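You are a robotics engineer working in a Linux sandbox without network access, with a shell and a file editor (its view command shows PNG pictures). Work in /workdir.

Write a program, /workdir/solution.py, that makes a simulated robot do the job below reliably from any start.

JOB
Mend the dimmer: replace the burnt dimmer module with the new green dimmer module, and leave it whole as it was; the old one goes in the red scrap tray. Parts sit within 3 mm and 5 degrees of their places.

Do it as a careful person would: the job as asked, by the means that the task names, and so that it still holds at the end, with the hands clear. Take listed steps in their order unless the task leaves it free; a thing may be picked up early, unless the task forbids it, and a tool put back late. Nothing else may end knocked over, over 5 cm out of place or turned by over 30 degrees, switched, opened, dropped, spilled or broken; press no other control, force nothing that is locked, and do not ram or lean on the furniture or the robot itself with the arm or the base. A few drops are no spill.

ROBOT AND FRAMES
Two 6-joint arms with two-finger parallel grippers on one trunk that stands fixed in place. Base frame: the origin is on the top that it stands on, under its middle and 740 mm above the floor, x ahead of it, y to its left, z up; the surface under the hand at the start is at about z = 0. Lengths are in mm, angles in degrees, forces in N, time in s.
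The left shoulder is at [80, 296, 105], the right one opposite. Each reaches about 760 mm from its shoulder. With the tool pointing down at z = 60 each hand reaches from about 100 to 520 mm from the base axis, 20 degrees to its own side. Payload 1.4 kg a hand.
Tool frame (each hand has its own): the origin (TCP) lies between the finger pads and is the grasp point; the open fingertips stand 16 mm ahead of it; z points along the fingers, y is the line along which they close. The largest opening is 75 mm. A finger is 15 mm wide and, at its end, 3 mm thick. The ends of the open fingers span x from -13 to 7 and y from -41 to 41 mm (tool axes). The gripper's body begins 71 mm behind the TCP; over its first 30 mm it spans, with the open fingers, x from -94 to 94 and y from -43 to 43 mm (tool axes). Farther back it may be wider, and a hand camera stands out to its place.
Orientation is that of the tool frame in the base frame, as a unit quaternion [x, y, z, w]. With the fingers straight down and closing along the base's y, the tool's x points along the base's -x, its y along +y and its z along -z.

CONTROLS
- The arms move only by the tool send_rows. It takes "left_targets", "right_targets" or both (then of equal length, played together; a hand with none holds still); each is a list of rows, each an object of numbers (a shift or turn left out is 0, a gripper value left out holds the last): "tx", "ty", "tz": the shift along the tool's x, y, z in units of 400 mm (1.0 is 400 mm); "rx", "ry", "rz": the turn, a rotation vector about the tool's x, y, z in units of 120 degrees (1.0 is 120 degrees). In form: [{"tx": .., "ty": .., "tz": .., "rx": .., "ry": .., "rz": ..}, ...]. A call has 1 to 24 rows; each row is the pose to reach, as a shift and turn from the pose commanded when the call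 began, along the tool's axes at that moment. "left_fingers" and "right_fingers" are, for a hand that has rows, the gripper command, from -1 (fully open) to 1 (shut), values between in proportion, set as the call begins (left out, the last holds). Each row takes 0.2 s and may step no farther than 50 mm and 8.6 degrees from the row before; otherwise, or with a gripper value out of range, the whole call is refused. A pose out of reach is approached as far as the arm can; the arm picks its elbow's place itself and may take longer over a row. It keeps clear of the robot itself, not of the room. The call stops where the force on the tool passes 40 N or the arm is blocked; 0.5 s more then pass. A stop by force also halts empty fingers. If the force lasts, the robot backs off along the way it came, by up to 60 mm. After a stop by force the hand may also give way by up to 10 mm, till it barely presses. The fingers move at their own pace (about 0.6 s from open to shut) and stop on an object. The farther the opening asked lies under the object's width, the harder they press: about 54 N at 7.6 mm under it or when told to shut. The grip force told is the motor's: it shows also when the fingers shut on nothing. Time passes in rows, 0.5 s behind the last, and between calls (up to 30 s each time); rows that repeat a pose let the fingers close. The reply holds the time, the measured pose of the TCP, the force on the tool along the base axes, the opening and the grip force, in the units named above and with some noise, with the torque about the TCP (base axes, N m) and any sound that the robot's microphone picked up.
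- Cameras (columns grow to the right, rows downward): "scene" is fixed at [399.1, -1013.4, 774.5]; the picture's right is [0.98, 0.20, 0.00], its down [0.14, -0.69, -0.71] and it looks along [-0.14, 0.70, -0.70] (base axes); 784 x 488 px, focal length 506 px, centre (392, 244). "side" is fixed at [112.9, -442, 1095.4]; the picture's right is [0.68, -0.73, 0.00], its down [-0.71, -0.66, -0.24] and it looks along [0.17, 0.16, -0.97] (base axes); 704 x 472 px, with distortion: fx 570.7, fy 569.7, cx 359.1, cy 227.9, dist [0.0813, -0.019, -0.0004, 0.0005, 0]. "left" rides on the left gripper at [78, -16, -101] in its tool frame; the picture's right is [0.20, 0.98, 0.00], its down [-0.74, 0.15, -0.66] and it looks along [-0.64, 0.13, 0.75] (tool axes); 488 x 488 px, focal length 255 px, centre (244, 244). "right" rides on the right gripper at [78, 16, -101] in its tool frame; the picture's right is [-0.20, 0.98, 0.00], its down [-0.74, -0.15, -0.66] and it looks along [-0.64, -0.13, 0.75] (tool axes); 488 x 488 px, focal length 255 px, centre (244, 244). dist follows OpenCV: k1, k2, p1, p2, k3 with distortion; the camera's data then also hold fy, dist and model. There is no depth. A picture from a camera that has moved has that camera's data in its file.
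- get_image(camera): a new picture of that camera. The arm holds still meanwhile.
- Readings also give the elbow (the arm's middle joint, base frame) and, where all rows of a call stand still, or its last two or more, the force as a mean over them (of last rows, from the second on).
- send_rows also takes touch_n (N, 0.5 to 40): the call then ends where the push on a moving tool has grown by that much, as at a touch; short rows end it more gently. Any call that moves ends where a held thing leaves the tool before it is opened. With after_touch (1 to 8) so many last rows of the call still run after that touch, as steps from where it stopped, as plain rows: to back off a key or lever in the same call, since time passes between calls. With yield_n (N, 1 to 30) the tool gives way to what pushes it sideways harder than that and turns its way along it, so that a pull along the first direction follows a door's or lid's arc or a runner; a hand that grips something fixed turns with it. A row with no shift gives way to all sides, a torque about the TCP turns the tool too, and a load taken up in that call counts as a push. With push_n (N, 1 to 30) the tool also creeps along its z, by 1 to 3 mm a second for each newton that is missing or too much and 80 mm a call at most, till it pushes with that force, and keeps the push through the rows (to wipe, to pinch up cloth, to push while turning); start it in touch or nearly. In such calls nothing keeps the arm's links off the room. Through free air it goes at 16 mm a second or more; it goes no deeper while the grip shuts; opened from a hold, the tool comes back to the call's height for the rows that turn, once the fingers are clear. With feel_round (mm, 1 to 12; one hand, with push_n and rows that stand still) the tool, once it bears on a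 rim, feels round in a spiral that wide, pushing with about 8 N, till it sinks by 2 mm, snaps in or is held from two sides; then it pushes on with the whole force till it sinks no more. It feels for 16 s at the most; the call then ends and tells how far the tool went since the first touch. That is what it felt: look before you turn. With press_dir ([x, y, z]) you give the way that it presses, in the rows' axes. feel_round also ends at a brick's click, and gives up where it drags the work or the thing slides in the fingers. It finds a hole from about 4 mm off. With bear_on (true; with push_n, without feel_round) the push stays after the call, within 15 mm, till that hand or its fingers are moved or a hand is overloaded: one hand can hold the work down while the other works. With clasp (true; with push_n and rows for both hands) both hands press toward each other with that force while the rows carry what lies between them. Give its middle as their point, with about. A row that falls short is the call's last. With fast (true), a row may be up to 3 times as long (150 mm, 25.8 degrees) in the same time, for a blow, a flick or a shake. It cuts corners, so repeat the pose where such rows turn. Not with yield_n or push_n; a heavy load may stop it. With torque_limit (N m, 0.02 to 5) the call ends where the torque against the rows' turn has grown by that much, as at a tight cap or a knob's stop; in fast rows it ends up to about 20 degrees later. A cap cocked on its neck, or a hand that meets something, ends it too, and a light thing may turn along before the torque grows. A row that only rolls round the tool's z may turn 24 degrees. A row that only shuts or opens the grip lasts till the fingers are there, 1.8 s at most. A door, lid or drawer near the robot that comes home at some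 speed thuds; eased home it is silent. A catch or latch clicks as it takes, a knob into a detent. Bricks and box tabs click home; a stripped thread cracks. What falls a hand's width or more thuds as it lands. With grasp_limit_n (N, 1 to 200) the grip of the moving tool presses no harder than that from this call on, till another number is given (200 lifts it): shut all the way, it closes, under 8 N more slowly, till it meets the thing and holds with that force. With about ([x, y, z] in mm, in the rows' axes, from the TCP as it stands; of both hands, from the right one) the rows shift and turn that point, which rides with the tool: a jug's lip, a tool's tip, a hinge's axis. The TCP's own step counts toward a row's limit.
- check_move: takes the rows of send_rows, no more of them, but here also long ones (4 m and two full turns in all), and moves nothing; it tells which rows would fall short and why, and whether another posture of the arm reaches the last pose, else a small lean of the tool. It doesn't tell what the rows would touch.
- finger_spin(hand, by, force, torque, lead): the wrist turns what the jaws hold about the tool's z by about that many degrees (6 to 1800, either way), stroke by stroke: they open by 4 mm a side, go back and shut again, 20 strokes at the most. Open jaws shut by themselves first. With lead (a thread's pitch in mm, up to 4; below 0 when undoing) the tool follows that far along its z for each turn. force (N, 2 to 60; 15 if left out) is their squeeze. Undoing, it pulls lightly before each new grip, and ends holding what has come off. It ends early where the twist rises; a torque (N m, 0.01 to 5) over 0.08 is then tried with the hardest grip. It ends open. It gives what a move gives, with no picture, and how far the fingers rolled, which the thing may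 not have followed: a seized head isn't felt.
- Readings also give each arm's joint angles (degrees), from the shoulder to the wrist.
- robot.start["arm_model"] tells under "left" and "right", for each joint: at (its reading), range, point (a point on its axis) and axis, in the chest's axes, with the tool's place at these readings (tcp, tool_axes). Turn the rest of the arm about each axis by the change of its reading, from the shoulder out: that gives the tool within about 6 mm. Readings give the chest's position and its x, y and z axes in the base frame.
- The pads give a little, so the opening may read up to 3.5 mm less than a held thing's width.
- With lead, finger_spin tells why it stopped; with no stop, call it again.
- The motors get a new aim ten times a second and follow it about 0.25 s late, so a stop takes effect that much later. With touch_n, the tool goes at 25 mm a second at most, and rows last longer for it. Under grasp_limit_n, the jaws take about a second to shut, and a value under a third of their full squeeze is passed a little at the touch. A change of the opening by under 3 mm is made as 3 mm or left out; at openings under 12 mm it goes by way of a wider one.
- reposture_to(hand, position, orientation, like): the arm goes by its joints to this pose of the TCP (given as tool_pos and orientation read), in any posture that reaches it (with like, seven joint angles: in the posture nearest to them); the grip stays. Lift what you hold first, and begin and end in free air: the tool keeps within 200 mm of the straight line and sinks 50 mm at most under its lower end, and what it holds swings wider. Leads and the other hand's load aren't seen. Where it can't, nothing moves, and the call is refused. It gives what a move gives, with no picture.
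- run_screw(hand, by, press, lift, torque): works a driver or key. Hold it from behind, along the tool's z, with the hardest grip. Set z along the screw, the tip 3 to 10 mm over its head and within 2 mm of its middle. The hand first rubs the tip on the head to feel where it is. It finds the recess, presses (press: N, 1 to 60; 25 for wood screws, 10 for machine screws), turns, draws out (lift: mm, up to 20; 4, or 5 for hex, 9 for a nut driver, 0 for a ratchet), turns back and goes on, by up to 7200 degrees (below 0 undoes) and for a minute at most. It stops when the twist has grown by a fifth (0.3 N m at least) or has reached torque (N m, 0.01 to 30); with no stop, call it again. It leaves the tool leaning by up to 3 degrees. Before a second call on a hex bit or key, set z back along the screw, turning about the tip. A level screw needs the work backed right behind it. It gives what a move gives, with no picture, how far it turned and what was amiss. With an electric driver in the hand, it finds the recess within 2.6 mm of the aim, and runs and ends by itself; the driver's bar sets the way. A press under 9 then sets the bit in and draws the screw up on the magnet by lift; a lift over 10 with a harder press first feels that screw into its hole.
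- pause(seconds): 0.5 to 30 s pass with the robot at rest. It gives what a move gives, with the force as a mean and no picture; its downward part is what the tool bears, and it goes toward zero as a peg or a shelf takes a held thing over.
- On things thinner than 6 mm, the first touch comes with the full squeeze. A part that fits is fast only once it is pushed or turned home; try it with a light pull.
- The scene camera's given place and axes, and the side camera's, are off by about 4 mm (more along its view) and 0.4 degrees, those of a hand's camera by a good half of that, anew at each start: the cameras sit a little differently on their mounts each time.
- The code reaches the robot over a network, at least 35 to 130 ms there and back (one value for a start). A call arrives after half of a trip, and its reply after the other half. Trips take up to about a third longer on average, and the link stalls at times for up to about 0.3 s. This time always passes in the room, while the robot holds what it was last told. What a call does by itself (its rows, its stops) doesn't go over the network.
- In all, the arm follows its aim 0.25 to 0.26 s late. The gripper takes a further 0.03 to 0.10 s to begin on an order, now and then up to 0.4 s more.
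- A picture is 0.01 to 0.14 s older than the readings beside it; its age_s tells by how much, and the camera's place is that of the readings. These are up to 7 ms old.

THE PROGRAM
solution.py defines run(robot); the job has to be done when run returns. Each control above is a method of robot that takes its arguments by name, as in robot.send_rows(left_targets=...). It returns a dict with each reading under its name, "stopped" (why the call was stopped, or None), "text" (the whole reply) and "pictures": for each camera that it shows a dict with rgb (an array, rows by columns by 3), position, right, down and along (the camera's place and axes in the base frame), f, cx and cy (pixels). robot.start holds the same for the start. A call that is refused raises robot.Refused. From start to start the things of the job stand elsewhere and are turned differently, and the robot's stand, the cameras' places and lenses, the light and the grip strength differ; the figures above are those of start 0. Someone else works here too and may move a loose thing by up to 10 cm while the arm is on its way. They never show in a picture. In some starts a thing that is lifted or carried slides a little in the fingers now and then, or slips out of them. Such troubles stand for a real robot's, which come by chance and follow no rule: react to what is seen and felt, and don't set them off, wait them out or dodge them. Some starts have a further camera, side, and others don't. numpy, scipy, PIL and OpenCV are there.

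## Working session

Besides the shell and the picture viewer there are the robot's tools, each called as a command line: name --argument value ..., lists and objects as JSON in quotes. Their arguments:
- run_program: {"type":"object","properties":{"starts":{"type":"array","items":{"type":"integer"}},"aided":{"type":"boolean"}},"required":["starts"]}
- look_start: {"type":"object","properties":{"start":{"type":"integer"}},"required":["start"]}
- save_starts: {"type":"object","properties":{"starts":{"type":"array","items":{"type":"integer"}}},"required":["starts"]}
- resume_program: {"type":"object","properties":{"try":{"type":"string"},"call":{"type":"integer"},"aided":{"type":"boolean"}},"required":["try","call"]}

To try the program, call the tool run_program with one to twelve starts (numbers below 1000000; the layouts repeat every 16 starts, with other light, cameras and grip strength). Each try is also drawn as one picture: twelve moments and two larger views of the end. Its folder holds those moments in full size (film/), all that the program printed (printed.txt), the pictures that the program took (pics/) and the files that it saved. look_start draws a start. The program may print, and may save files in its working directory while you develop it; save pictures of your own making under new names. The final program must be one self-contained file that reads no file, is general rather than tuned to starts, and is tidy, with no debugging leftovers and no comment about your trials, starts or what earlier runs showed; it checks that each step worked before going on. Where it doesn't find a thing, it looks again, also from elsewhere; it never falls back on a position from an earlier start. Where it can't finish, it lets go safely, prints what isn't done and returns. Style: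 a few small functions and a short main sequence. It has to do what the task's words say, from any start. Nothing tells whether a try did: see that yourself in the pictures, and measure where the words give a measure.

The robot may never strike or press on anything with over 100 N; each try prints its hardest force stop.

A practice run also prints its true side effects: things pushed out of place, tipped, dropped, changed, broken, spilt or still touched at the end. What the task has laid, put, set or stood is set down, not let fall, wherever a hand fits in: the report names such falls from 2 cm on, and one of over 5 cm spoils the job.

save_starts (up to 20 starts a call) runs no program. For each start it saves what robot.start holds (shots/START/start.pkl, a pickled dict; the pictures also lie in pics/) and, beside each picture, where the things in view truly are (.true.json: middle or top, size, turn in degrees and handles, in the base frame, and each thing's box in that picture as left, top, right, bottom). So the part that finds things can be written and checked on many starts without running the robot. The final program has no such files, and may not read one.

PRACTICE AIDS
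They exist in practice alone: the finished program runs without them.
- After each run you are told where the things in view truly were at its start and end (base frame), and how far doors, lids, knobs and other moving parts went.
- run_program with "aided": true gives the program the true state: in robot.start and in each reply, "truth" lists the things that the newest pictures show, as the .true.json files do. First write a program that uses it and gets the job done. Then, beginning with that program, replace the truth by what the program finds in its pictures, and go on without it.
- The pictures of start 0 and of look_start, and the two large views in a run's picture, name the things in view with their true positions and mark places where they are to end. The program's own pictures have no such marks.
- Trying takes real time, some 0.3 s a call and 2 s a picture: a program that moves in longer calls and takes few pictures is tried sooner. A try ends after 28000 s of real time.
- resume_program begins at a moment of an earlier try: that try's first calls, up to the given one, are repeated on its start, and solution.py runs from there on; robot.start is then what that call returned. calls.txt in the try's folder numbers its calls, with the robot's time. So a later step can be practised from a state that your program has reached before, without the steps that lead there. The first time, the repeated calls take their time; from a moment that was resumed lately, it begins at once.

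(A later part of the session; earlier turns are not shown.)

run_program --starts '[716,717,718,719,720,721,722,723,724,725,726,727]'

```text
start 716: the program ran to its end; ended at 370 s after 187 calls; force stops 0; side effects: none; picture: runs/089_start716/film.png
truly, at the start (base frame, mm): dimmer base middle [313.0, -82.0, 6.0], turned -32.0 degrees; green dimmer module middle [258.0, -452.0, 20.0], turned -61.0 degrees; dimmer cover middle [313.0, -82.0, 21.0], turned -32.0 degrees; dimmer knob middle [313.0, -82.0, 43.0], turned -32.0 degrees; red scrap tray top [344.0, 306.0, 4.0], turned -51.0 degrees; scrap tray middle [344.0, 306.0, 15.0], turned -51.0 degrees; masking tape middle [698.0, 290.0, 13.0], turned -6.0 degrees; leaflet middle [591.0, -30.0, 133.0], turned -104.0 degrees; bench bin middle [718.0, 470.0, 30.0], turned -92.0 degrees; bench bin middle [718.0, -530.0, 30.0], turned -88.0 degrees
truly, at the end (base frame, mm): dimmer base middle [318.0, -81.0, 6.0], turned -32.0 degrees; dimmer cover middle [318.0, -81.0, 21.0], turned -32.0 degrees; dimmer knob middle [318.0, -81.0, 43.0], turned -32.0 degrees; burnt dimmer module middle [353.0, 297.0, 24.0], turned -49.0 degrees; red scrap tray top [344.0, 306.0, 4.0], turned -51.0 degrees; scrap tray middle [344.0, 306.0, 15.0], turned -51.0 degrees

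start 717: the program ran to its end; ended at 463 s after 242 calls; force stops 0; side effects: none; picture: runs/089_start717/film.png
truly, at the start (base frame, mm): dimmer base middle [365.0, 284.0, 6.0], turned 24.0 degrees; green dimmer module middle [435.0, 413.0, 20.0], turned -78.0 degrees; dimmer cover middle [365.0, 284.0, 21.0], turned 24.0 degrees; dimmer knob middle [365.0, 284.0, 43.0], turned 24.0 degrees; red scrap tray top [134.0, 113.0, 4.0], turned 71.0 degrees; scrap tray middle [134.0, 113.0, 15.0], turned 71.0 degrees; leaflet middle [66.0, 574.0, 133.0], turned 42.0 degrees
truly, at the end (base frame, mm): dimmer base middle [357.0, 282.0, 6.0], turned 22.0 degrees; green dimmer module middle [357.0, 282.0, 24.0], turned -158.0 degrees; dimmer cover middle [357.0, 282.0, 21.0], turned 22.0 degrees; dimmer knob middle [357.0, 282.0, 43.0], turned 23.0 degrees; red scrap tray top [134.0, 113.0, 4.0], turned 71.0 degrees; leaflet middle [66.0, 574.0, 133.0], turned 42.0 degrees

start 718: the program ran to its end; ended at 420 s after 215 calls; force stops 0; side effects: none; picture: runs/089_start718/film.png
truly, at the start (base frame, mm): dimmer base middle [220.0, 228.0, 6.0], turned -112.0 degrees; green dimmer module middle [408.0, 60.0, 20.0], turned 39.0 degrees; dimmer cover middle [220.0, 228.0, 21.0], turned -112.0 degrees; dimmer knob middle [220.0, 228.0, 43.0], turned -112.0 degrees; red scrap tray top [258.0, 492.0, 4.0], turned -80.0 degrees; leaflet middle [629.0, 170.0, 133.0], turned -78.0 degrees; scrap tray middle [258.0, 492.0, 15.0], turned -80.0 degrees; bench bin middle [718.0, -330.0, 30.0], turned -88.0 degrees; masking tape middle [698.0, 490.0, 13.0], turned -6.0 degrees
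truly, at the end (base frame, mm): dimmer base middle [218.0, 228.0, 6.0], turned -112.0 degrees; green dimmer module middle [218.0, 229.0, 24.0], turned 68.0 degrees; dimmer cover middle [218.0, 228.0, 21.0], turned -112.0 degrees; dimmer knob middle [218.0, 228.0, 43.0], turned -113.0 degrees; burnt dimmer module middle [258.0, 490.0, 24.0], turned 100.0 degrees; red scrap tray top [258.0, 492.0, 4.0], turned -80.0 degrees; scrap tray middle [258.0, 492.0, 15.0], turned -80.0 degrees

start 719: the program ran to its end; ended at 418 s after 218 calls; force stops 0; side effects: none; picture: runs/089_start719/film.png
truly, at the start (base frame, mm): dimmer base middle [396.0, -173.0, 6.0], turned 14.0 degrees; green dimmer module middle [292.0, -252.0, 20.0], turned 173.0 degrees; dimmer cover middle [396.0, -173.0, 21.0], turned 14.0 degrees; dimmer knob middle [396.0, -173.0, 43.0], turned 14.0 degrees; red scrap tray top [200.0, 18.0, 4.0], turned -83.0 degrees; masking tape middle [359.0, 345.0, 13.0], turned 39.0 degrees; bench bin middle [246.0, 486.0, 30.0], turned -47.0 degrees; scrap tray middle [200.0, 18.0, 15.0], turned -83.0 degrees; leaflet middle [576.0, 16.0, 133.0], turned -57.0 degrees
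truly, at the end (base frame, mm): dimmer base middle [396.0, -170.0, 6.0], turned 14.0 degrees; green dimmer module middle [396.0, -170.0, 24.0], turned -167.0 degrees; dimmer cover middle [396.0, -170.0, 21.0], turned 14.0 degrees; dimmer knob middle [396.0, -170.0, 43.0], turned 14.0 degrees; burnt dimmer module middle [201.0, 16.0, 24.0], turned 97.0 degrees; red scrap tray top [200.0, 18.0, 4.0], turned -83.0 degrees; bench bin middle [246.0, 486.0, 30.0], turned -47.0 degrees; masking tape middle [359.0, 345.0, 13.0], turned 39.0 degrees

start 720: the program ran to its end; ended at 507 s after 264 calls; force stops 0; side effects: none; picture: runs/089_start720/film.png
truly, at the start (base frame, mm): dimmer base middle [454.0, -552.0, 6.0], turned -72.0 degrees; green dimmer module middle [275.0, -348.0, 20.0], turned -43.0 degrees; dimmer cover middle [454.0, -552.0, 21.0], turned -72.0 degrees; dimmer knob middle [454.0, -552.0, 43.0], turned -72.0 degrees; red scrap tray top [175.0, -8.0, 4.0], turned -15.0 degrees; masking tape middle [359.0, 274.0, 13.0], turned 39.0 degrees; bench bin middle [246.0, 416.0, 30.0], turned -47.0 degrees; scrap tray middle [175.0, -8.0, 15.0], turned -15.0 degrees; leaflet middle [530.0, -25.0, 133.0], turned -60.0 degrees; bench bin middle [69.0, 593.0, 30.0], turned -43.0 degrees
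truly, at the end (base frame, mm): dimmer base middle [455.0, -549.0, 6.0], turned -72.0 degrees; green dimmer module middle [455.0, -549.0, 24.0], turned -72.0 degrees; dimmer cover middle [455.0, -549.0, 21.0], turned -72.0 degrees; dimmer knob middle [455.0, -549.0, 43.0], turned -59.0 degrees; burnt dimmer module middle [170.0, -10.0, 24.0], turned -44.0 degrees; red scrap tray top [175.0, -8.0, 4.0], turned -15.0 degrees; bench bin middle [246.0, 416.0, 30.0], turned -47.0 degrees; bench bin middle [69.0, 593.0, 30.0], turned -43.0 degrees; masking tape middle [359.0, 274.0, 13.0], turned 39.0 degrees
trouble: the right arm was stopped: stopped in row 8 (right hand): the held thing left the tool; the commanded pose is now the measured one
trouble: the knob has moved
trouble: the right arm was stopped: stopped in row 3 (right hand): the held thing left the tool; the commanded pose is now the measured one

start 721: the program ran to its end; ended at 430 s after 231 calls; force stops 0; side effects: none; picture: runs/089_start721/film.png
truly, at the start (base frame, mm): dimmer base middle [224.0, 183.0, 6.0], turned -127.0 degrees; green dimmer module middle [222.0, -40.0, 20.0], turned -120.0 degrees; dimmer cover middle [224.0, 183.0, 21.0], turned -127.0 degrees; dimmer knob middle [224.0, 183.0, 43.0], turned -127.0 degrees; red scrap tray top [123.0, 561.0, 4.0], turned -80.0 degrees; leaflet middle [496.0, 109.0, 133.0], turned -98.0 degrees; bench bin middle [668.0, -280.0, 30.0], turned -88.0 degrees; masking tape middle [648.0, 540.0, 13.0], turned -6.0 degrees; scrap tray middle [123.0, 561.0, 15.0], turned -80.0 degrees
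truly, at the end (base frame, mm): dimmer base middle [223.0, 182.0, 6.0], turned -127.0 degrees; green dimmer module middle [223.0, 182.0, 24.0], turned 53.0 degrees; dimmer cover middle [223.0, 182.0, 21.0], turned -127.0 degrees; dimmer knob middle [223.0, 182.0, 43.0], turned -127.0 degrees; burnt dimmer module middle [122.0, 560.0, 24.0], turned 158.0 degrees; red scrap tray top [123.0, 561.0, 4.0], turned -80.0 degrees; scrap tray middle [123.0, 561.0, 15.0], turned -80.0 degrees
trouble: the left arm was stopped: stopped in row 7 (left hand): the held thing left the tool; the commanded pose is now the measured one

start 722: the program ran to its end; ended at 494 s after 261 calls; force stops 0; side effects: none; picture: runs/089_start722/film.png
truly, at the start (base frame, mm): dimmer base middle [284.0, 252.0, 6.0], turned -55.0 degrees; green dimmer module middle [100.0, 54.0, 20.0], turned 103.0 degrees; dimmer cover middle [284.0, 252.0, 21.0], turned -55.0 degrees; dimmer knob middle [284.0, 252.0, 43.0], turned -55.0 degrees; red scrap tray top [503.0, 394.0, 4.0], turned -135.0 degrees; scrap tray middle [503.0, 394.0, 15.0], turned -135.0 degrees; leaflet middle [551.0, -29.0, 133.0], turned -150.0 degrees; bench bin middle [274.0, -458.0, 30.0], turned -133.0 degrees
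truly, at the end (base frame, mm): dimmer base middle [278.0, 248.0, 6.0], turned -55.0 degrees; green dimmer module middle [278.0, 248.0, 24.0], turned 125.0 degrees; dimmer cover middle [278.0, 248.0, 21.0], turned -55.0 degrees; dimmer knob middle [278.0, 248.0, 43.0], turned -55.0 degrees; burnt dimmer module middle [489.0, 385.0, 24.0], turned 106.0 degrees; red scrap tray top [503.0, 394.0, 4.0], turned -135.0 degrees; bench bin middle [274.0, -458.0, 30.0], turned -133.0 degrees; leaflet middle [551.0, -29.0, 133.0], turned -150.0 degrees; scrap tray middle [503.0, 394.0, 15.0], turned -135.0 degrees

start 723: the program ran to its end; ended at 398 s after 220 calls; force stops 0; side effects: none; picture: runs/089_start723/film.png
truly, at the start (base frame, mm): dimmer base middle [238.0, -284.0, 6.0], turned -100.0 degrees; green dimmer module middle [374.0, -162.0, 20.0], turned -115.0 degrees; dimmer cover middle [238.0, -284.0, 21.0], turned -100.0 degrees; dimmer knob middle [238.0, -284.0, 43.0], turned -100.0 degrees; red scrap tray top [153.0, 42.0, 4.0], turned -13.0 degrees; masking tape middle [359.0, 345.0, 13.0], turned 39.0 degrees; leaflet middle [570.0, -40.0, 133.0], turned -41.0 degrees; scrap tray middle [153.0, 42.0, 15.0], turned -13.0 degrees
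truly, at the end (base frame, mm): dimmer base middle [239.0, -276.0, 6.0], turned -102.0 degrees; green dimmer module middle [239.0, -276.0, 24.0], turned -102.0 degrees; dimmer cover middle [239.0, -276.0, 21.0], turned -102.0 degrees; dimmer knob middle [239.0, -276.0, 43.0], turned -101.0 degrees; burnt dimmer module middle [155.0, 39.0, 24.0], turned 166.0 degrees; red scrap tray top [153.0, 42.0, 4.0], turned -13.0 degrees; masking tape middle [359.0, 345.0, 13.0], turned 39.0 degrees; scrap tray middle [153.0, 42.0, 15.0], turned -13.0 degrees; leaflet middle [570.0, -40.0, 133.0], turned -41.0 degrees

start 724: the program ran to its end; ended at 480 s after 241 calls; force stops 0; side effects: none; picture: runs/089_start724/film.png
truly, at the start (base frame, mm): dimmer base middle [275.0, 187.0, 6.0], turned -143.0 degrees; green dimmer module middle [247.0, 48.0, 20.0], turned -112.0 degrees; dimmer cover middle [275.0, 187.0, 21.0], turned -143.0 degrees; dimmer knob middle [275.0, 187.0, 43.0], turned -143.0 degrees; red scrap tray top [697.0, 162.0, 4.0], turned -178.0 degrees; leaflet middle [539.0, -136.0, 133.0], turned -173.0 degrees; scrap tray middle [697.0, 162.0, 15.0], turned -178.0 degrees; masking tape middle [740.0, -348.0, 13.0], turned -96.0 degrees
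truly, at the end (base frame, mm): dimmer base middle [273.0, 190.0, 6.0], turned -142.0 degrees; green dimmer module middle [273.0, 190.0, 24.0], turned 37.0 degrees; dimmer cover middle [273.0, 190.0, 21.0], turned -142.0 degrees; dimmer knob middle [273.0, 190.0, 43.0], turned -143.0 degrees; burnt dimmer module middle [701.0, 156.0, 24.0], turned 153.0 degrees; red scrap tray top [697.0, 162.0, 4.0], turned -178.0 degrees; leaflet middle [539.0, -136.0, 133.0], turned -173.0 degrees; bench bin middle [-80.0, -368.0, 30.0], turned -178.0 degrees
trouble: the left arm was stopped: stopped in row 10 (left hand): the held thing left the tool; the commanded pose is now the measured one

start 725: the program ran to its end; ended at 545 s after 278 calls; force stops 0; side effects: none; picture: runs/089_start725/film.png
truly, at the start (base frame, mm): dimmer base middle [264.0, -342.0, 6.0], turned -26.0 degrees; green dimmer module middle [351.0, -526.0, 20.0], turned -93.0 degrees; dimmer cover middle [264.0, -342.0, 21.0], turned -26.0 degrees; dimmer knob middle [264.0, -342.0, 43.0], turned -26.0 degrees; red scrap tray top [182.0, -141.0, 4.0], turned -46.0 degrees; leaflet middle [578.0, -161.0, 133.0], turned -82.0 degrees; scrap tray middle [182.0, -141.0, 15.0], turned -46.0 degrees; masking tape middle [698.0, 190.0, 13.0], turned -6.0 degrees; bench bin middle [718.0, 370.0, 30.0], turned -92.0 degrees
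truly, at the end (base frame, mm): dimmer base middle [264.0, -337.0, 6.0], turned -27.0 degrees; green dimmer module middle [264.0, -337.0, 24.0], turned 153.0 degrees; dimmer cover middle [264.0, -337.0, 21.0], turned -27.0 degrees; dimmer knob middle [264.0, -337.0, 43.0], turned -28.0 degrees; burnt dimmer module middle [184.0, -144.0, 24.0], turned -47.0 degrees; red scrap tray top [182.0, -141.0, 4.0], turned -46.0 degrees

start 726: the program ran to its end; ended at 415 s after 219 calls; force stops 0; side effects: none; picture: runs/089_start726/film.png
truly, at the start (base frame, mm): dimmer base middle [229.0, -214.0, 6.0], turned -121.0 degrees; green dimmer module middle [314.0, -373.0, 20.0], turned -150.0 degrees; dimmer cover middle [229.0, -214.0, 21.0], turned -121.0 degrees; dimmer knob middle [229.0, -214.0, 43.0], turned -121.0 degrees; red scrap tray top [344.0, 290.0, 4.0], turned -102.0 degrees; scrap tray middle [344.0, 290.0, 15.0], turned -102.0 degrees; masking tape middle [698.0, 290.0, 13.0], turned -6.0 degrees; leaflet middle [600.0, -13.0, 133.0], turned -102.0 degrees; bench bin middle [718.0, 470.0, 30.0], turned -92.0 degrees; bench bin middle [718.0, -530.0, 30.0], turned -88.0 degrees
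truly, at the end (base frame, mm): dimmer base middle [231.0, -221.0, 6.0], turned -121.0 degrees; green dimmer module middle [231.0, -221.0, 24.0], turned -121.0 degrees; dimmer cover middle [231.0, -221.0, 21.0], turned -121.0 degrees; dimmer knob middle [231.0, -221.0, 43.0], turned -120.0 degrees; burnt dimmer module middle [339.0, 282.0, 24.0], turned -102.0 degrees; red scrap tray top [344.0, 290.0, 4.0], turned -102.0 degrees; scrap tray middle [344.0, 290.0, 15.0], turned -102.0 degrees

start 727: the program ran to its end; ended at 483 s after 247 calls; force stops 1, the hardest at 40 N; side effects: none; picture: runs/089_start727/film.png
truly, at the start (base frame, mm): dimmer base middle [248.0, -112.0, 6.0], turned -104.0 degrees; green dimmer module middle [326.0, -431.0, 20.0], turned -6.0 degrees; dimmer cover middle [248.0, -112.0, 21.0], turned -104.0 degrees; dimmer knob middle [248.0, -112.0, 43.0], turned -104.0 degrees; red scrap tray top [267.0, 354.0, 4.0], turned -58.0 degrees; scrap tray middle [267.0, 354.0, 15.0], turned -58.0 degrees; leaflet middle [551.0, -57.0, 133.0], turned -108.0 degrees; masking tape middle [648.0, 340.0, 13.0], turned -6.0 degrees; bench bin middle [668.0, 520.0, 30.0], turned -92.0 degrees; bench bin middle [668.0, -480.0, 30.0], turned -88.0 degrees
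truly, at the end (base frame, mm): dimmer base middle [244.0, -105.0, 6.0], turned -103.0 degrees; green dimmer module middle [244.0, -105.0, 24.0], turned 77.0 degrees; dimmer cover middle [244.0, -105.0, 21.0], turned -103.0 degrees; dimmer knob middle [244.0, -105.0, 43.0], turned -103.0 degrees; burnt dimmer module middle [273.0, 343.0, 24.0], turned -58.0 degrees; red scrap tray top [267.0, 354.0, 4.0], turned -58.0 degrees; scrap tray middle [267.0, 354.0, 15.0], turned -58.0 degrees
trouble: the right arm was stopped: stopped in row 7 (right hand): the held thing left the tool; the commanded pose is now the measured one
trouble: the new module has moved
```

View /workdir/runs/089_start716/film.png

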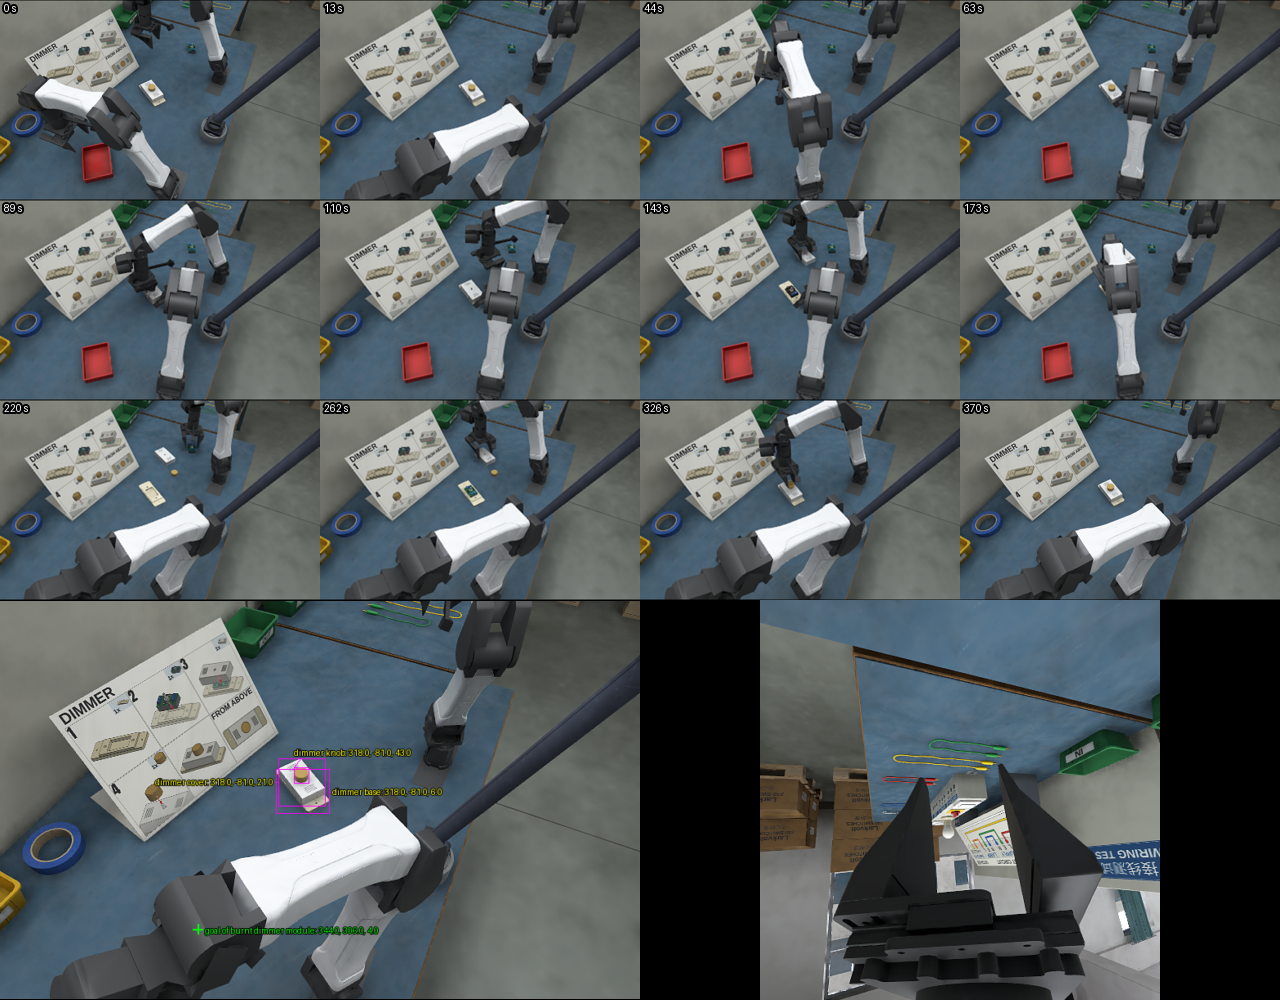

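View /workdir/runs/089_start717/film.png

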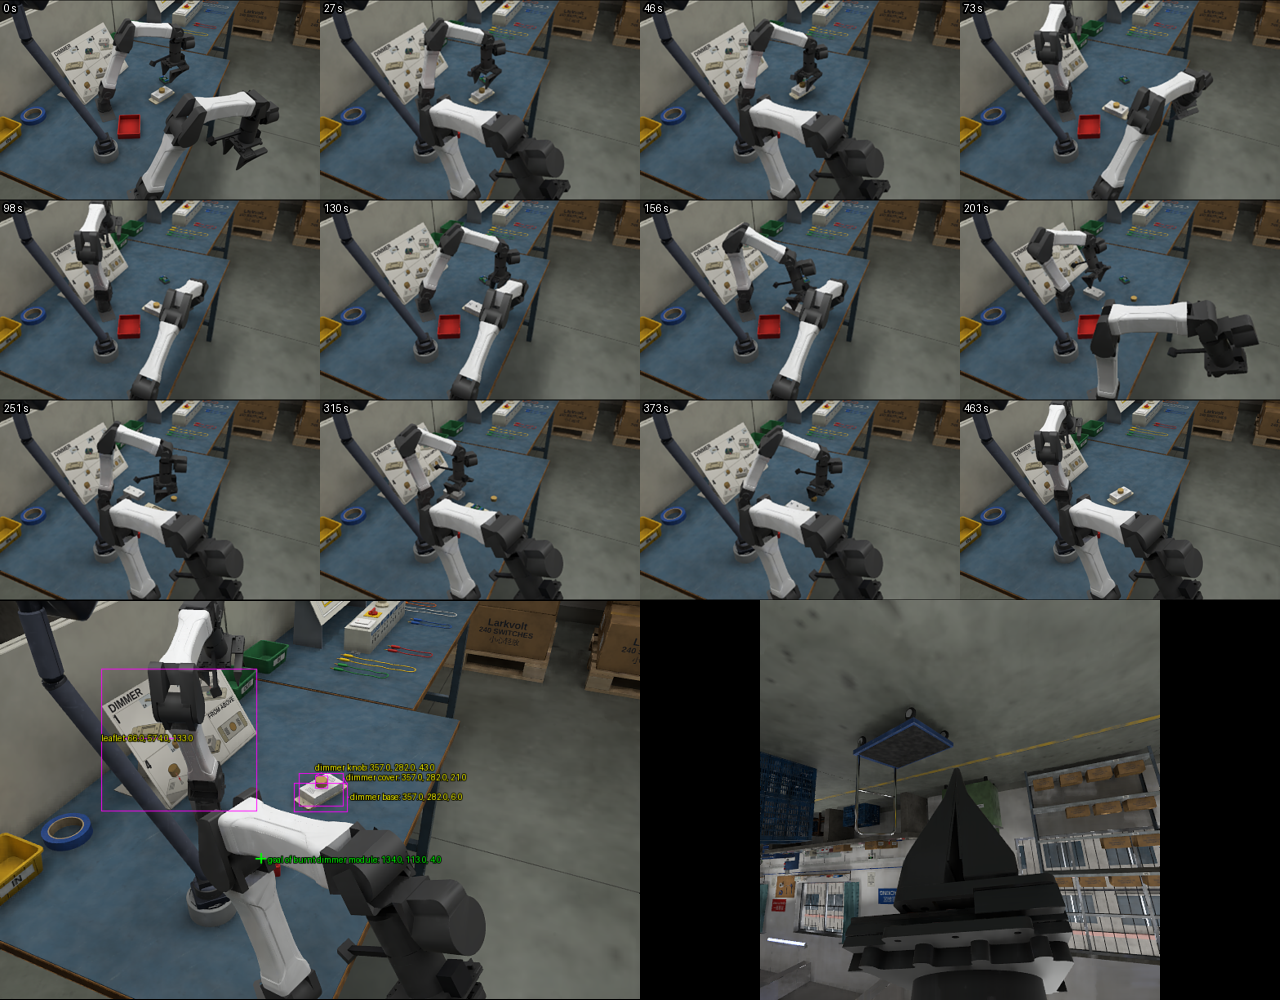

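View /workdir/runs/089_start720/film.png

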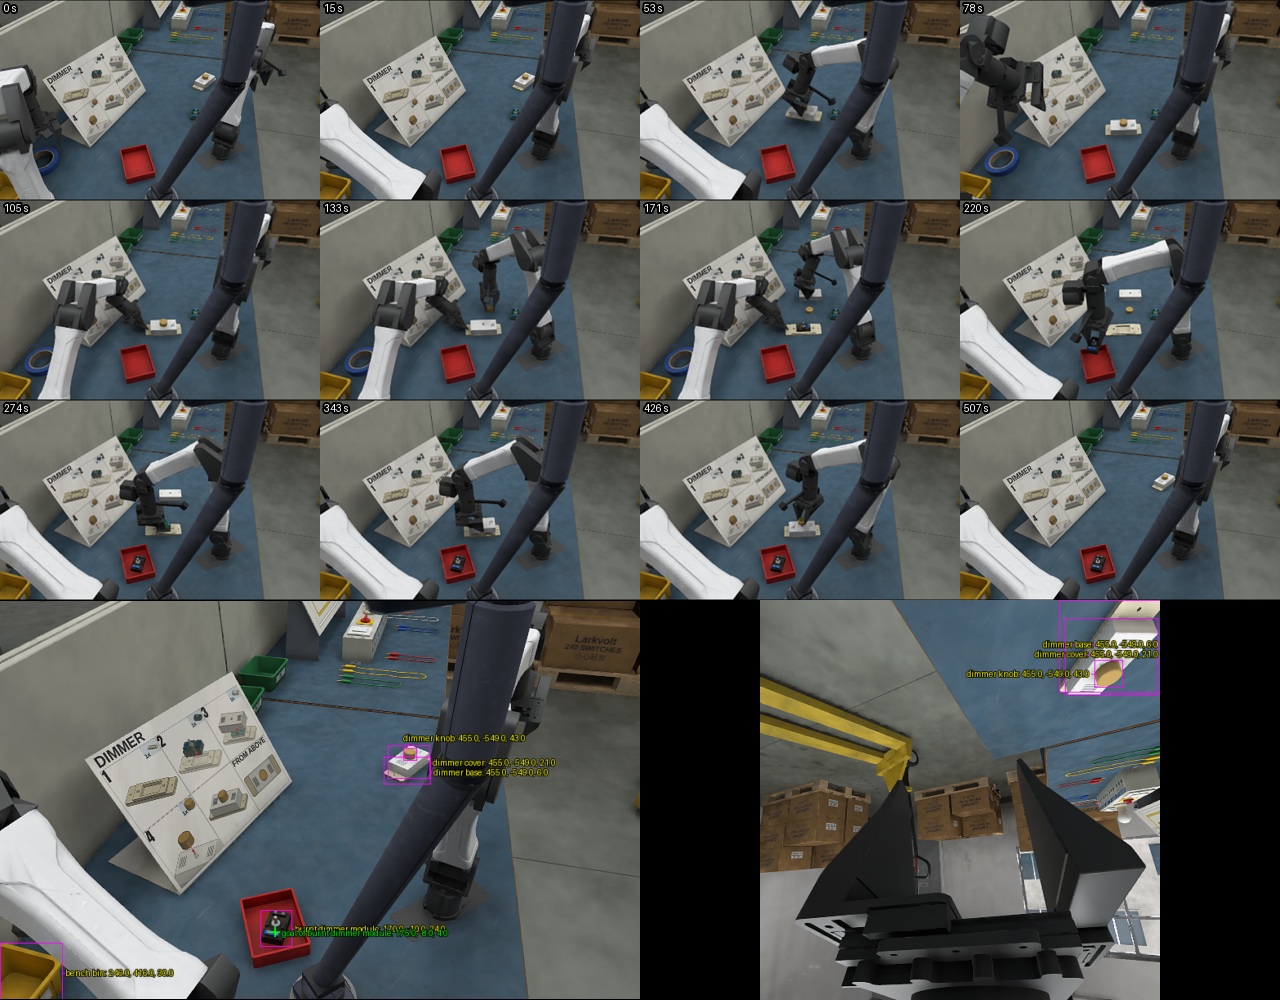

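```bash
cd /workdir && grep -n -i "knob" solution.py | head -80; ls runs/089_start720 runs/089_start720/pics | head -100
```

```text
1:"""Mend the dimmer: knob and cover off, burnt module to the tray, new module in, cover and knob on."""
141:FLOOR, EAR, RIM, KNOB_SEAT, SHAFT = 4, 8, 12, 34, 43
165:KNOB = Shape((16, 16, 18), TAN, [drum(15.5, 0, 15)],
168:WHOLE = COVERED.under(KNOB, KNOB_SEAT)
326:    """Whether the green module is taken for the burnt one, or the knob's bored side for its top."""
327:    if shape is KNOB and (inv(T) @ picture.pose)[2, 3] > 40:
841:                if thing.shape is not KNOB:
950:        self.knob = Thing('knob', KNOB, 19, KNOB_SEAT, WHOLE)
954:        self.stack([self.old, self.cover, self.knob])
980:        A pull would tip the base, so the knob is taken across it and the cover near the held ear."""
982:        if thing is self.knob:
1021:        """A place for the dimmer, an arm and a hold, such that the other arm can pull off knob and cover."""
1284:        self.check(self.knob)
1337:            if arm.load in (self.cover, self.knob) and 'snap' in arm.heard:
1391:             ('take the knob off', job.take_off, job.knob),
1396:             ('fit the knob', job.put_on, job.knob),
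runs/089_start720:
calls.txt
film
film.png
pics
printed.txt
solution.py

runs/089_start720/pics:
000_left.json
000_left.png
000_right.json
000_right.png
000_scene.json
000_scene.png
000_side.json
000_side.png
003_scene.json
003_scene.png
004_side.json
004_side.png
005_left.json
005_left.png
006_right.json
006_right.png
012_scene.json
012_scene.png
013_side.json
013_side.png
016_right.json
016_right.png
018_right.json
018_right.png
021_right.json
021_right.png
027_right.json
027_right.png
049_left.json
049_left.png
053_left.json
053_left.png
062_left.json
062_left.png
066_right.json
066_right.png
068_right.json
068_right.png
077_right.json
077_right.png
090_right.json
090_right.png
093_right.json
093_right.png
100_right.json
100_right.png
120_right.json
120_right.png
123_right.json
123_right.png
128_right.json
128_right.png
132_right.json
132_right.png
143_right.json
143_right.png
147_right.json
147_right.png
149_right.json
149_right.png
151_right.json
151_right.png
157_right.json
157_right.png
160_right.json
160_right.png
164_right.json
164_right.png
166_right.json
166_right.png
171_right.json
171_right.png
175_right.json
175_right.png
177_right.json
177_right.png
189_right.json
189_right.png
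191_right.json
191_right.png
197_right.json
197_right.png
199_right.json
199_right.png
202_right.json
202_right.png
204_right.json
204_right.png
207_right.json
207_right.png
209_right.json
```

```bash
cd /workdir && cat dev/pv.py; ls runs/089_start717/pics/*.png | xargs -n1 basename | tr '\n' ' '; echo; ls runs/089_start720/pics/*.png | xargs -n1 basename | tr '\n' ' '; echo; cat runs/089_start720/printed.txt; sed -n 135,200p solution.py
```

```text
"""pv.py run n n ... : draws saved fits"""
exec(open('/workdir/dev/lib.py').read())
def load(run,n):
    d=pickle.load(open(glob.glob(f'/workdir/runs/{run}*/p{n}.pkl')[0],'rb')); p=Picture(d['data']); p.pose=d['pose']
    p.clear=np.unpackbits(d['clear'])[:p.clear.size].reshape(p.clear.shape)
    w=lambda e: e if e.shape[1]==15 else np.c_[e[:,:12],0*e[:,:2],e[:,12]]; sh=Shape(d['size'],d['colour'],d['solids'],[w(d['rim'])],[w(d['marks'])]); return p,sh,d['W']
if __name__=='__main__':
    ims=[]
    for n in sys.argv[2:]:
        p,sh,W=load(sys.argv[1],n)
        full=np.ascontiguousarray((p.data['rgb']*(.6+.4*p.clear[...,None])).astype('u1')[...,::-1]); cv2.putText(full,n,(5,25),0,.8,(255,255,255),2)
        try: z=draw(p,sh,W,488)
        except Exception: z=0*full
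        ims+=[full,z]
    sheet(ims,4)
000_left.png 000_right.png 000_scene.png 000_side.png 003_scene.png 004_side.png 005_left.png 006_right.png 010_scene.png 011_side.png 014_left.png 016_left.png 019_left.png 021_left.png 028_left.png 047_right.png 049_right.png 052_right.png 061_right.png 065_left.png 067_left.png 070_left.png 080_left.png 093_left.png 095_left.png 098_left.png 106_left.png 127_left.png 130_left.png 132_left.png 138_left.png 140_left.png 151_left.png 156_left.png 159_left.png 162_left.png 167_left.png 171_left.png 174_left.png 176_left.png 179_left.png 184_left.png 187_left.png 190_left.png 192_left.png 197_left.png 199_left.png 203_left.png 205_left.png 207_left.png 209_left.png 220_left.png 223_left.png 226_left.png 228_left.png 233_left.png 235_left.png 239_left.png 241_left.png 243_left.png 245_left.png 255_left.png 258_left.png 260_left.png 262_left.png 267_left.png 278_left.png 
000_left.png 000_right.png 000_scene.png 000_side.png 003_scene.png 004_side.png 005_left.png 006_right.png 012_scene.png 013_side.png 016_right.png 018_right.png 021_right.png 027_right.png 049_left.png 053_left.png 062_left.png 066_right.png 068_right.png 077_right.png 090_right.png 093_right.png 100_right.png 120_right.png 123_right.png 128_right.png 132_right.png 143_right.png 147_right.png 149_right.png 151_right.png 157_right.png 160_right.png 164_right.png 166_right.png 171_right.png 175_right.png 177_right.png 189_right.png 191_right.png 197_right.png 199_right.png 202_right.png 204_right.png 207_right.png 209_right.png 220_right.png 223_right.png 229_right.png 231_right.png 237_right.png 247_right.png 250_right.png 252_right.png 257_right.png 260_right.png 263_right.png 265_right.png 267_right.png 269_right.png 271_right.png 282_right.png 285_right.png 288_right.png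 293_right.png 304_right.png 
trouble: the right arm was stopped: stopped in row 8 (right hand): the held thing left the tool; the commanded pose is now the measured one
trouble: the knob has moved
trouble: the right arm was stopped: stopped in row 3 (right hand): the held thing left the tool; the commanded pose is now the measured one
            share = (solid[:, 3] - .3 - solid[:, :3] @ eye) / rate
            near, far = np.where(rate < 0, share, 0).max(1), np.where(rate > 0, share, np.inf).min(1)
            met = np.minimum(met, np.where(near < far, near, np.inf))
        return met


FLOOR, EAR, RIM, KNOB_SEAT, SHAFT = 4, 8, 12, 34, 43
PLATE = Shape((73, 29.5, EAR), PALE, [block(73, 29.5, 0, 7.5)],
              [outline(rect(73, 29.5, 7.5, LIGHTER, corner=8)), rect(73, 29.5, .3, WARMER, corner=8)],
              [ring(2.1, 7.8, -LIGHTER, 63 * s) for s in BOTH])
BASE = Shape((73, 29.5, RIM), PALE, PLATE.solids + [block(49.8, 26.8, EAR, 11.5)], [PLATE.rim],
             [PLATE.marks, rect(29.3, 19.3, RIM, -LIGHTER), *(ring(3.8, RIM, -LIGHTER, 39 * s) for s in BOTH)])
BOARD = [block(29, 19, 0, 18.1), drum(7.45, 18, 23.6), drum(2.9, 23, 38.5),
         *(block(4.25, 12.85, 18, 23.8, 22 * s) for s in BOTH), *(block(7.8, 2.85, 18, 22, 0, 13.9 * s) for s in BOTH)]
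POT = [outline(ring(7.45, 23.6, WHITER)), outline(ring(2.7, 38.7, WHITER))]
FITTINGS = [edges for s in BOTH for edges in (
    outline(rect(4.25, 12.85, 23.8, BLUER, 22 * s, 0, 1)), rect(4.25, 12.85, 18.1, BLUER, 22 * s, 0, 1),
    rect(7.8, 2.85, 18.1, -GREENER, 0, 13.9 * s, 1), *(ring(2.6, 24.2, WHITER, 22 * s, 7 * t) for t in BOTH))]
STEM = [outline(line(R @ (3, 0, 25), R @ (3, 0, 38), R @ (.92, .38, 0), WHITER), R @ (.92, -.38, 0))
        for R in turn('z', range(0, 360, 45))[:, :3, :3]]
BODY = Shape((29, 19, 18), DARK, BOARD, [outline(rect(29, 19, 9 + 9 * s, -COOLER), (0, 0, s)) for s in BOTH]
             + [outline(line((29 * s, 19 * t, 1), (29 * s, 19 * t, 17), (s, 0, 0), -COOLER), (0, t, 0))
                for s, t in product(BOTH, BOTH)], POT + STEM)
OLD = Shape((29, 19, 39), DARK, BOARD, [outline(rect(29.1, 19.05, 18.1, -COOLER)), rect(29, 19, 1.6, -COOLER)], POT)
NEW = Shape((29, 19, 39), GREEN, BOARD, [outline(rect(29.1, 19.05, 18.1, GREENER)), rect(29.1, 19.05, 17, GREENER)],
            POT + FITTINGS + [rect(29, 19, 1.6, -COOLER)])
LID = Shape((52.5, 29.5, 25), PALE, [block(52.5, 29.5, 0, 23.9)], [outline(rect(52.5, 29.5, 23.9, LIGHTER))],
            [ring(4.2, 25, -LIGHTER), *(line((x * s, -13, 25), (x * s, 13, 25), (out * s, 0, 0), -LIGHTER)
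                                        for s in BOTH for x, out in ((29.2, -1), (44.6, 1)))])
COVER = Shape(LID.size, PALE, LID.solids, [LID.rim, outline(rect(52.5, 29.5, 0, WARMER), (0, 0, -1))], [LID.marks])
KNOB = Shape((16, 16, 18), TAN, [drum(15.5, 0, 15)],
             [outline(ring(15.7, 16, YELLOWER)), outline(ring(15.7, 0, YELLOWER), (0, 0, -1))], [ring(3.2, 0, -LIGHTER)])
COVERED = PLATE.under(LID, EAR)
WHOLE = COVERED.under(KNOB, KNOB_SEAT)
TRAY = Shape((65, 50, 30), RED, [block(65, 50, 0, 29)],
             [outline(rect(65, 50, 29, REDDER, corner=8)), rect(65, 50, 1, REDDER, corner=8)])
LEAFLET = Shape((210, 97, 265), PALE, [],
                [line((-210, y, z), (210, y, z), (0, .454 * s, .891 * s), LIGHTER) for y, z, s in ((-97, 0, -1), (37, 265, 1))]
                + [line((210 * s, -97, 0), (210 * s, y, z), (s, 0, 0), LIGHTER) for s in BOTH for y, z in ((37, 265), (97, 0))],
                hull=np.r_[block(210, 97, 0, 265), [[0, -.891, .454, 86], [0, .975, .221, 105]]])
FINGER = np.array([(7, 0, 16), (7, 2, 16), (8, 26, -60), (-70, 0, -60)], float)
FINGERS = Shape((0, 0, 0), DARK, [],
                [line(np.multiply(a, (1, s, 1)), np.multiply(b, (1, s, 1)), (0, out * s, 0), -COOLER) for s in BOTH
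                 for a, b, out in (((-7.4, 36.45, 8), (-37.55, 38.25, -25), -1), ((7.55, 39.15, 13), (7.45, 42.2, -3), 1),
                                   ((7.7, 42.3, -10), (7.6, 54.85, -40), 1))])


# ---------------------------------------------------------------- finding shapes in pictures

# The worth of an edge by what lies inside (rows) and outside it: not shown, bench, something else, the shape's colour.
PAIRS = np.array([[0, 0, 0, 0], [-.3, -.3, -.3, -.3], [0, .3, 0, -.1], [.2, 1, .5, .1]])


class Picture:
    """A picture with its camera's pose, each pixel's colour class, and a mask of what it shows clearly."""

    def __init__(self, data):
        self.data = data
        axes = Rotation.from_matrix(np.c_[data['right'], data['down'], data['along']])
        self.pose = pose(axes.as_matrix(), data['position'])
        self.smooth = cv2.GaussianBlur(data['rgb'].astype('f4'), (0, 0), .6)
        self.clear = np.zeros(self.smooth.shape[:2], 'u1')
        self.clear[4:-4, 4:-4] = 1
        r, g, b = np.log(self.smooth + 4).transpose(2, 0, 1)
        warm, green, light = r - b, g - (r + b) / 2, (r + g + b) / 3
        blue = (abs(warm + .42) < .25) & (abs(green - .05) < .08)
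```

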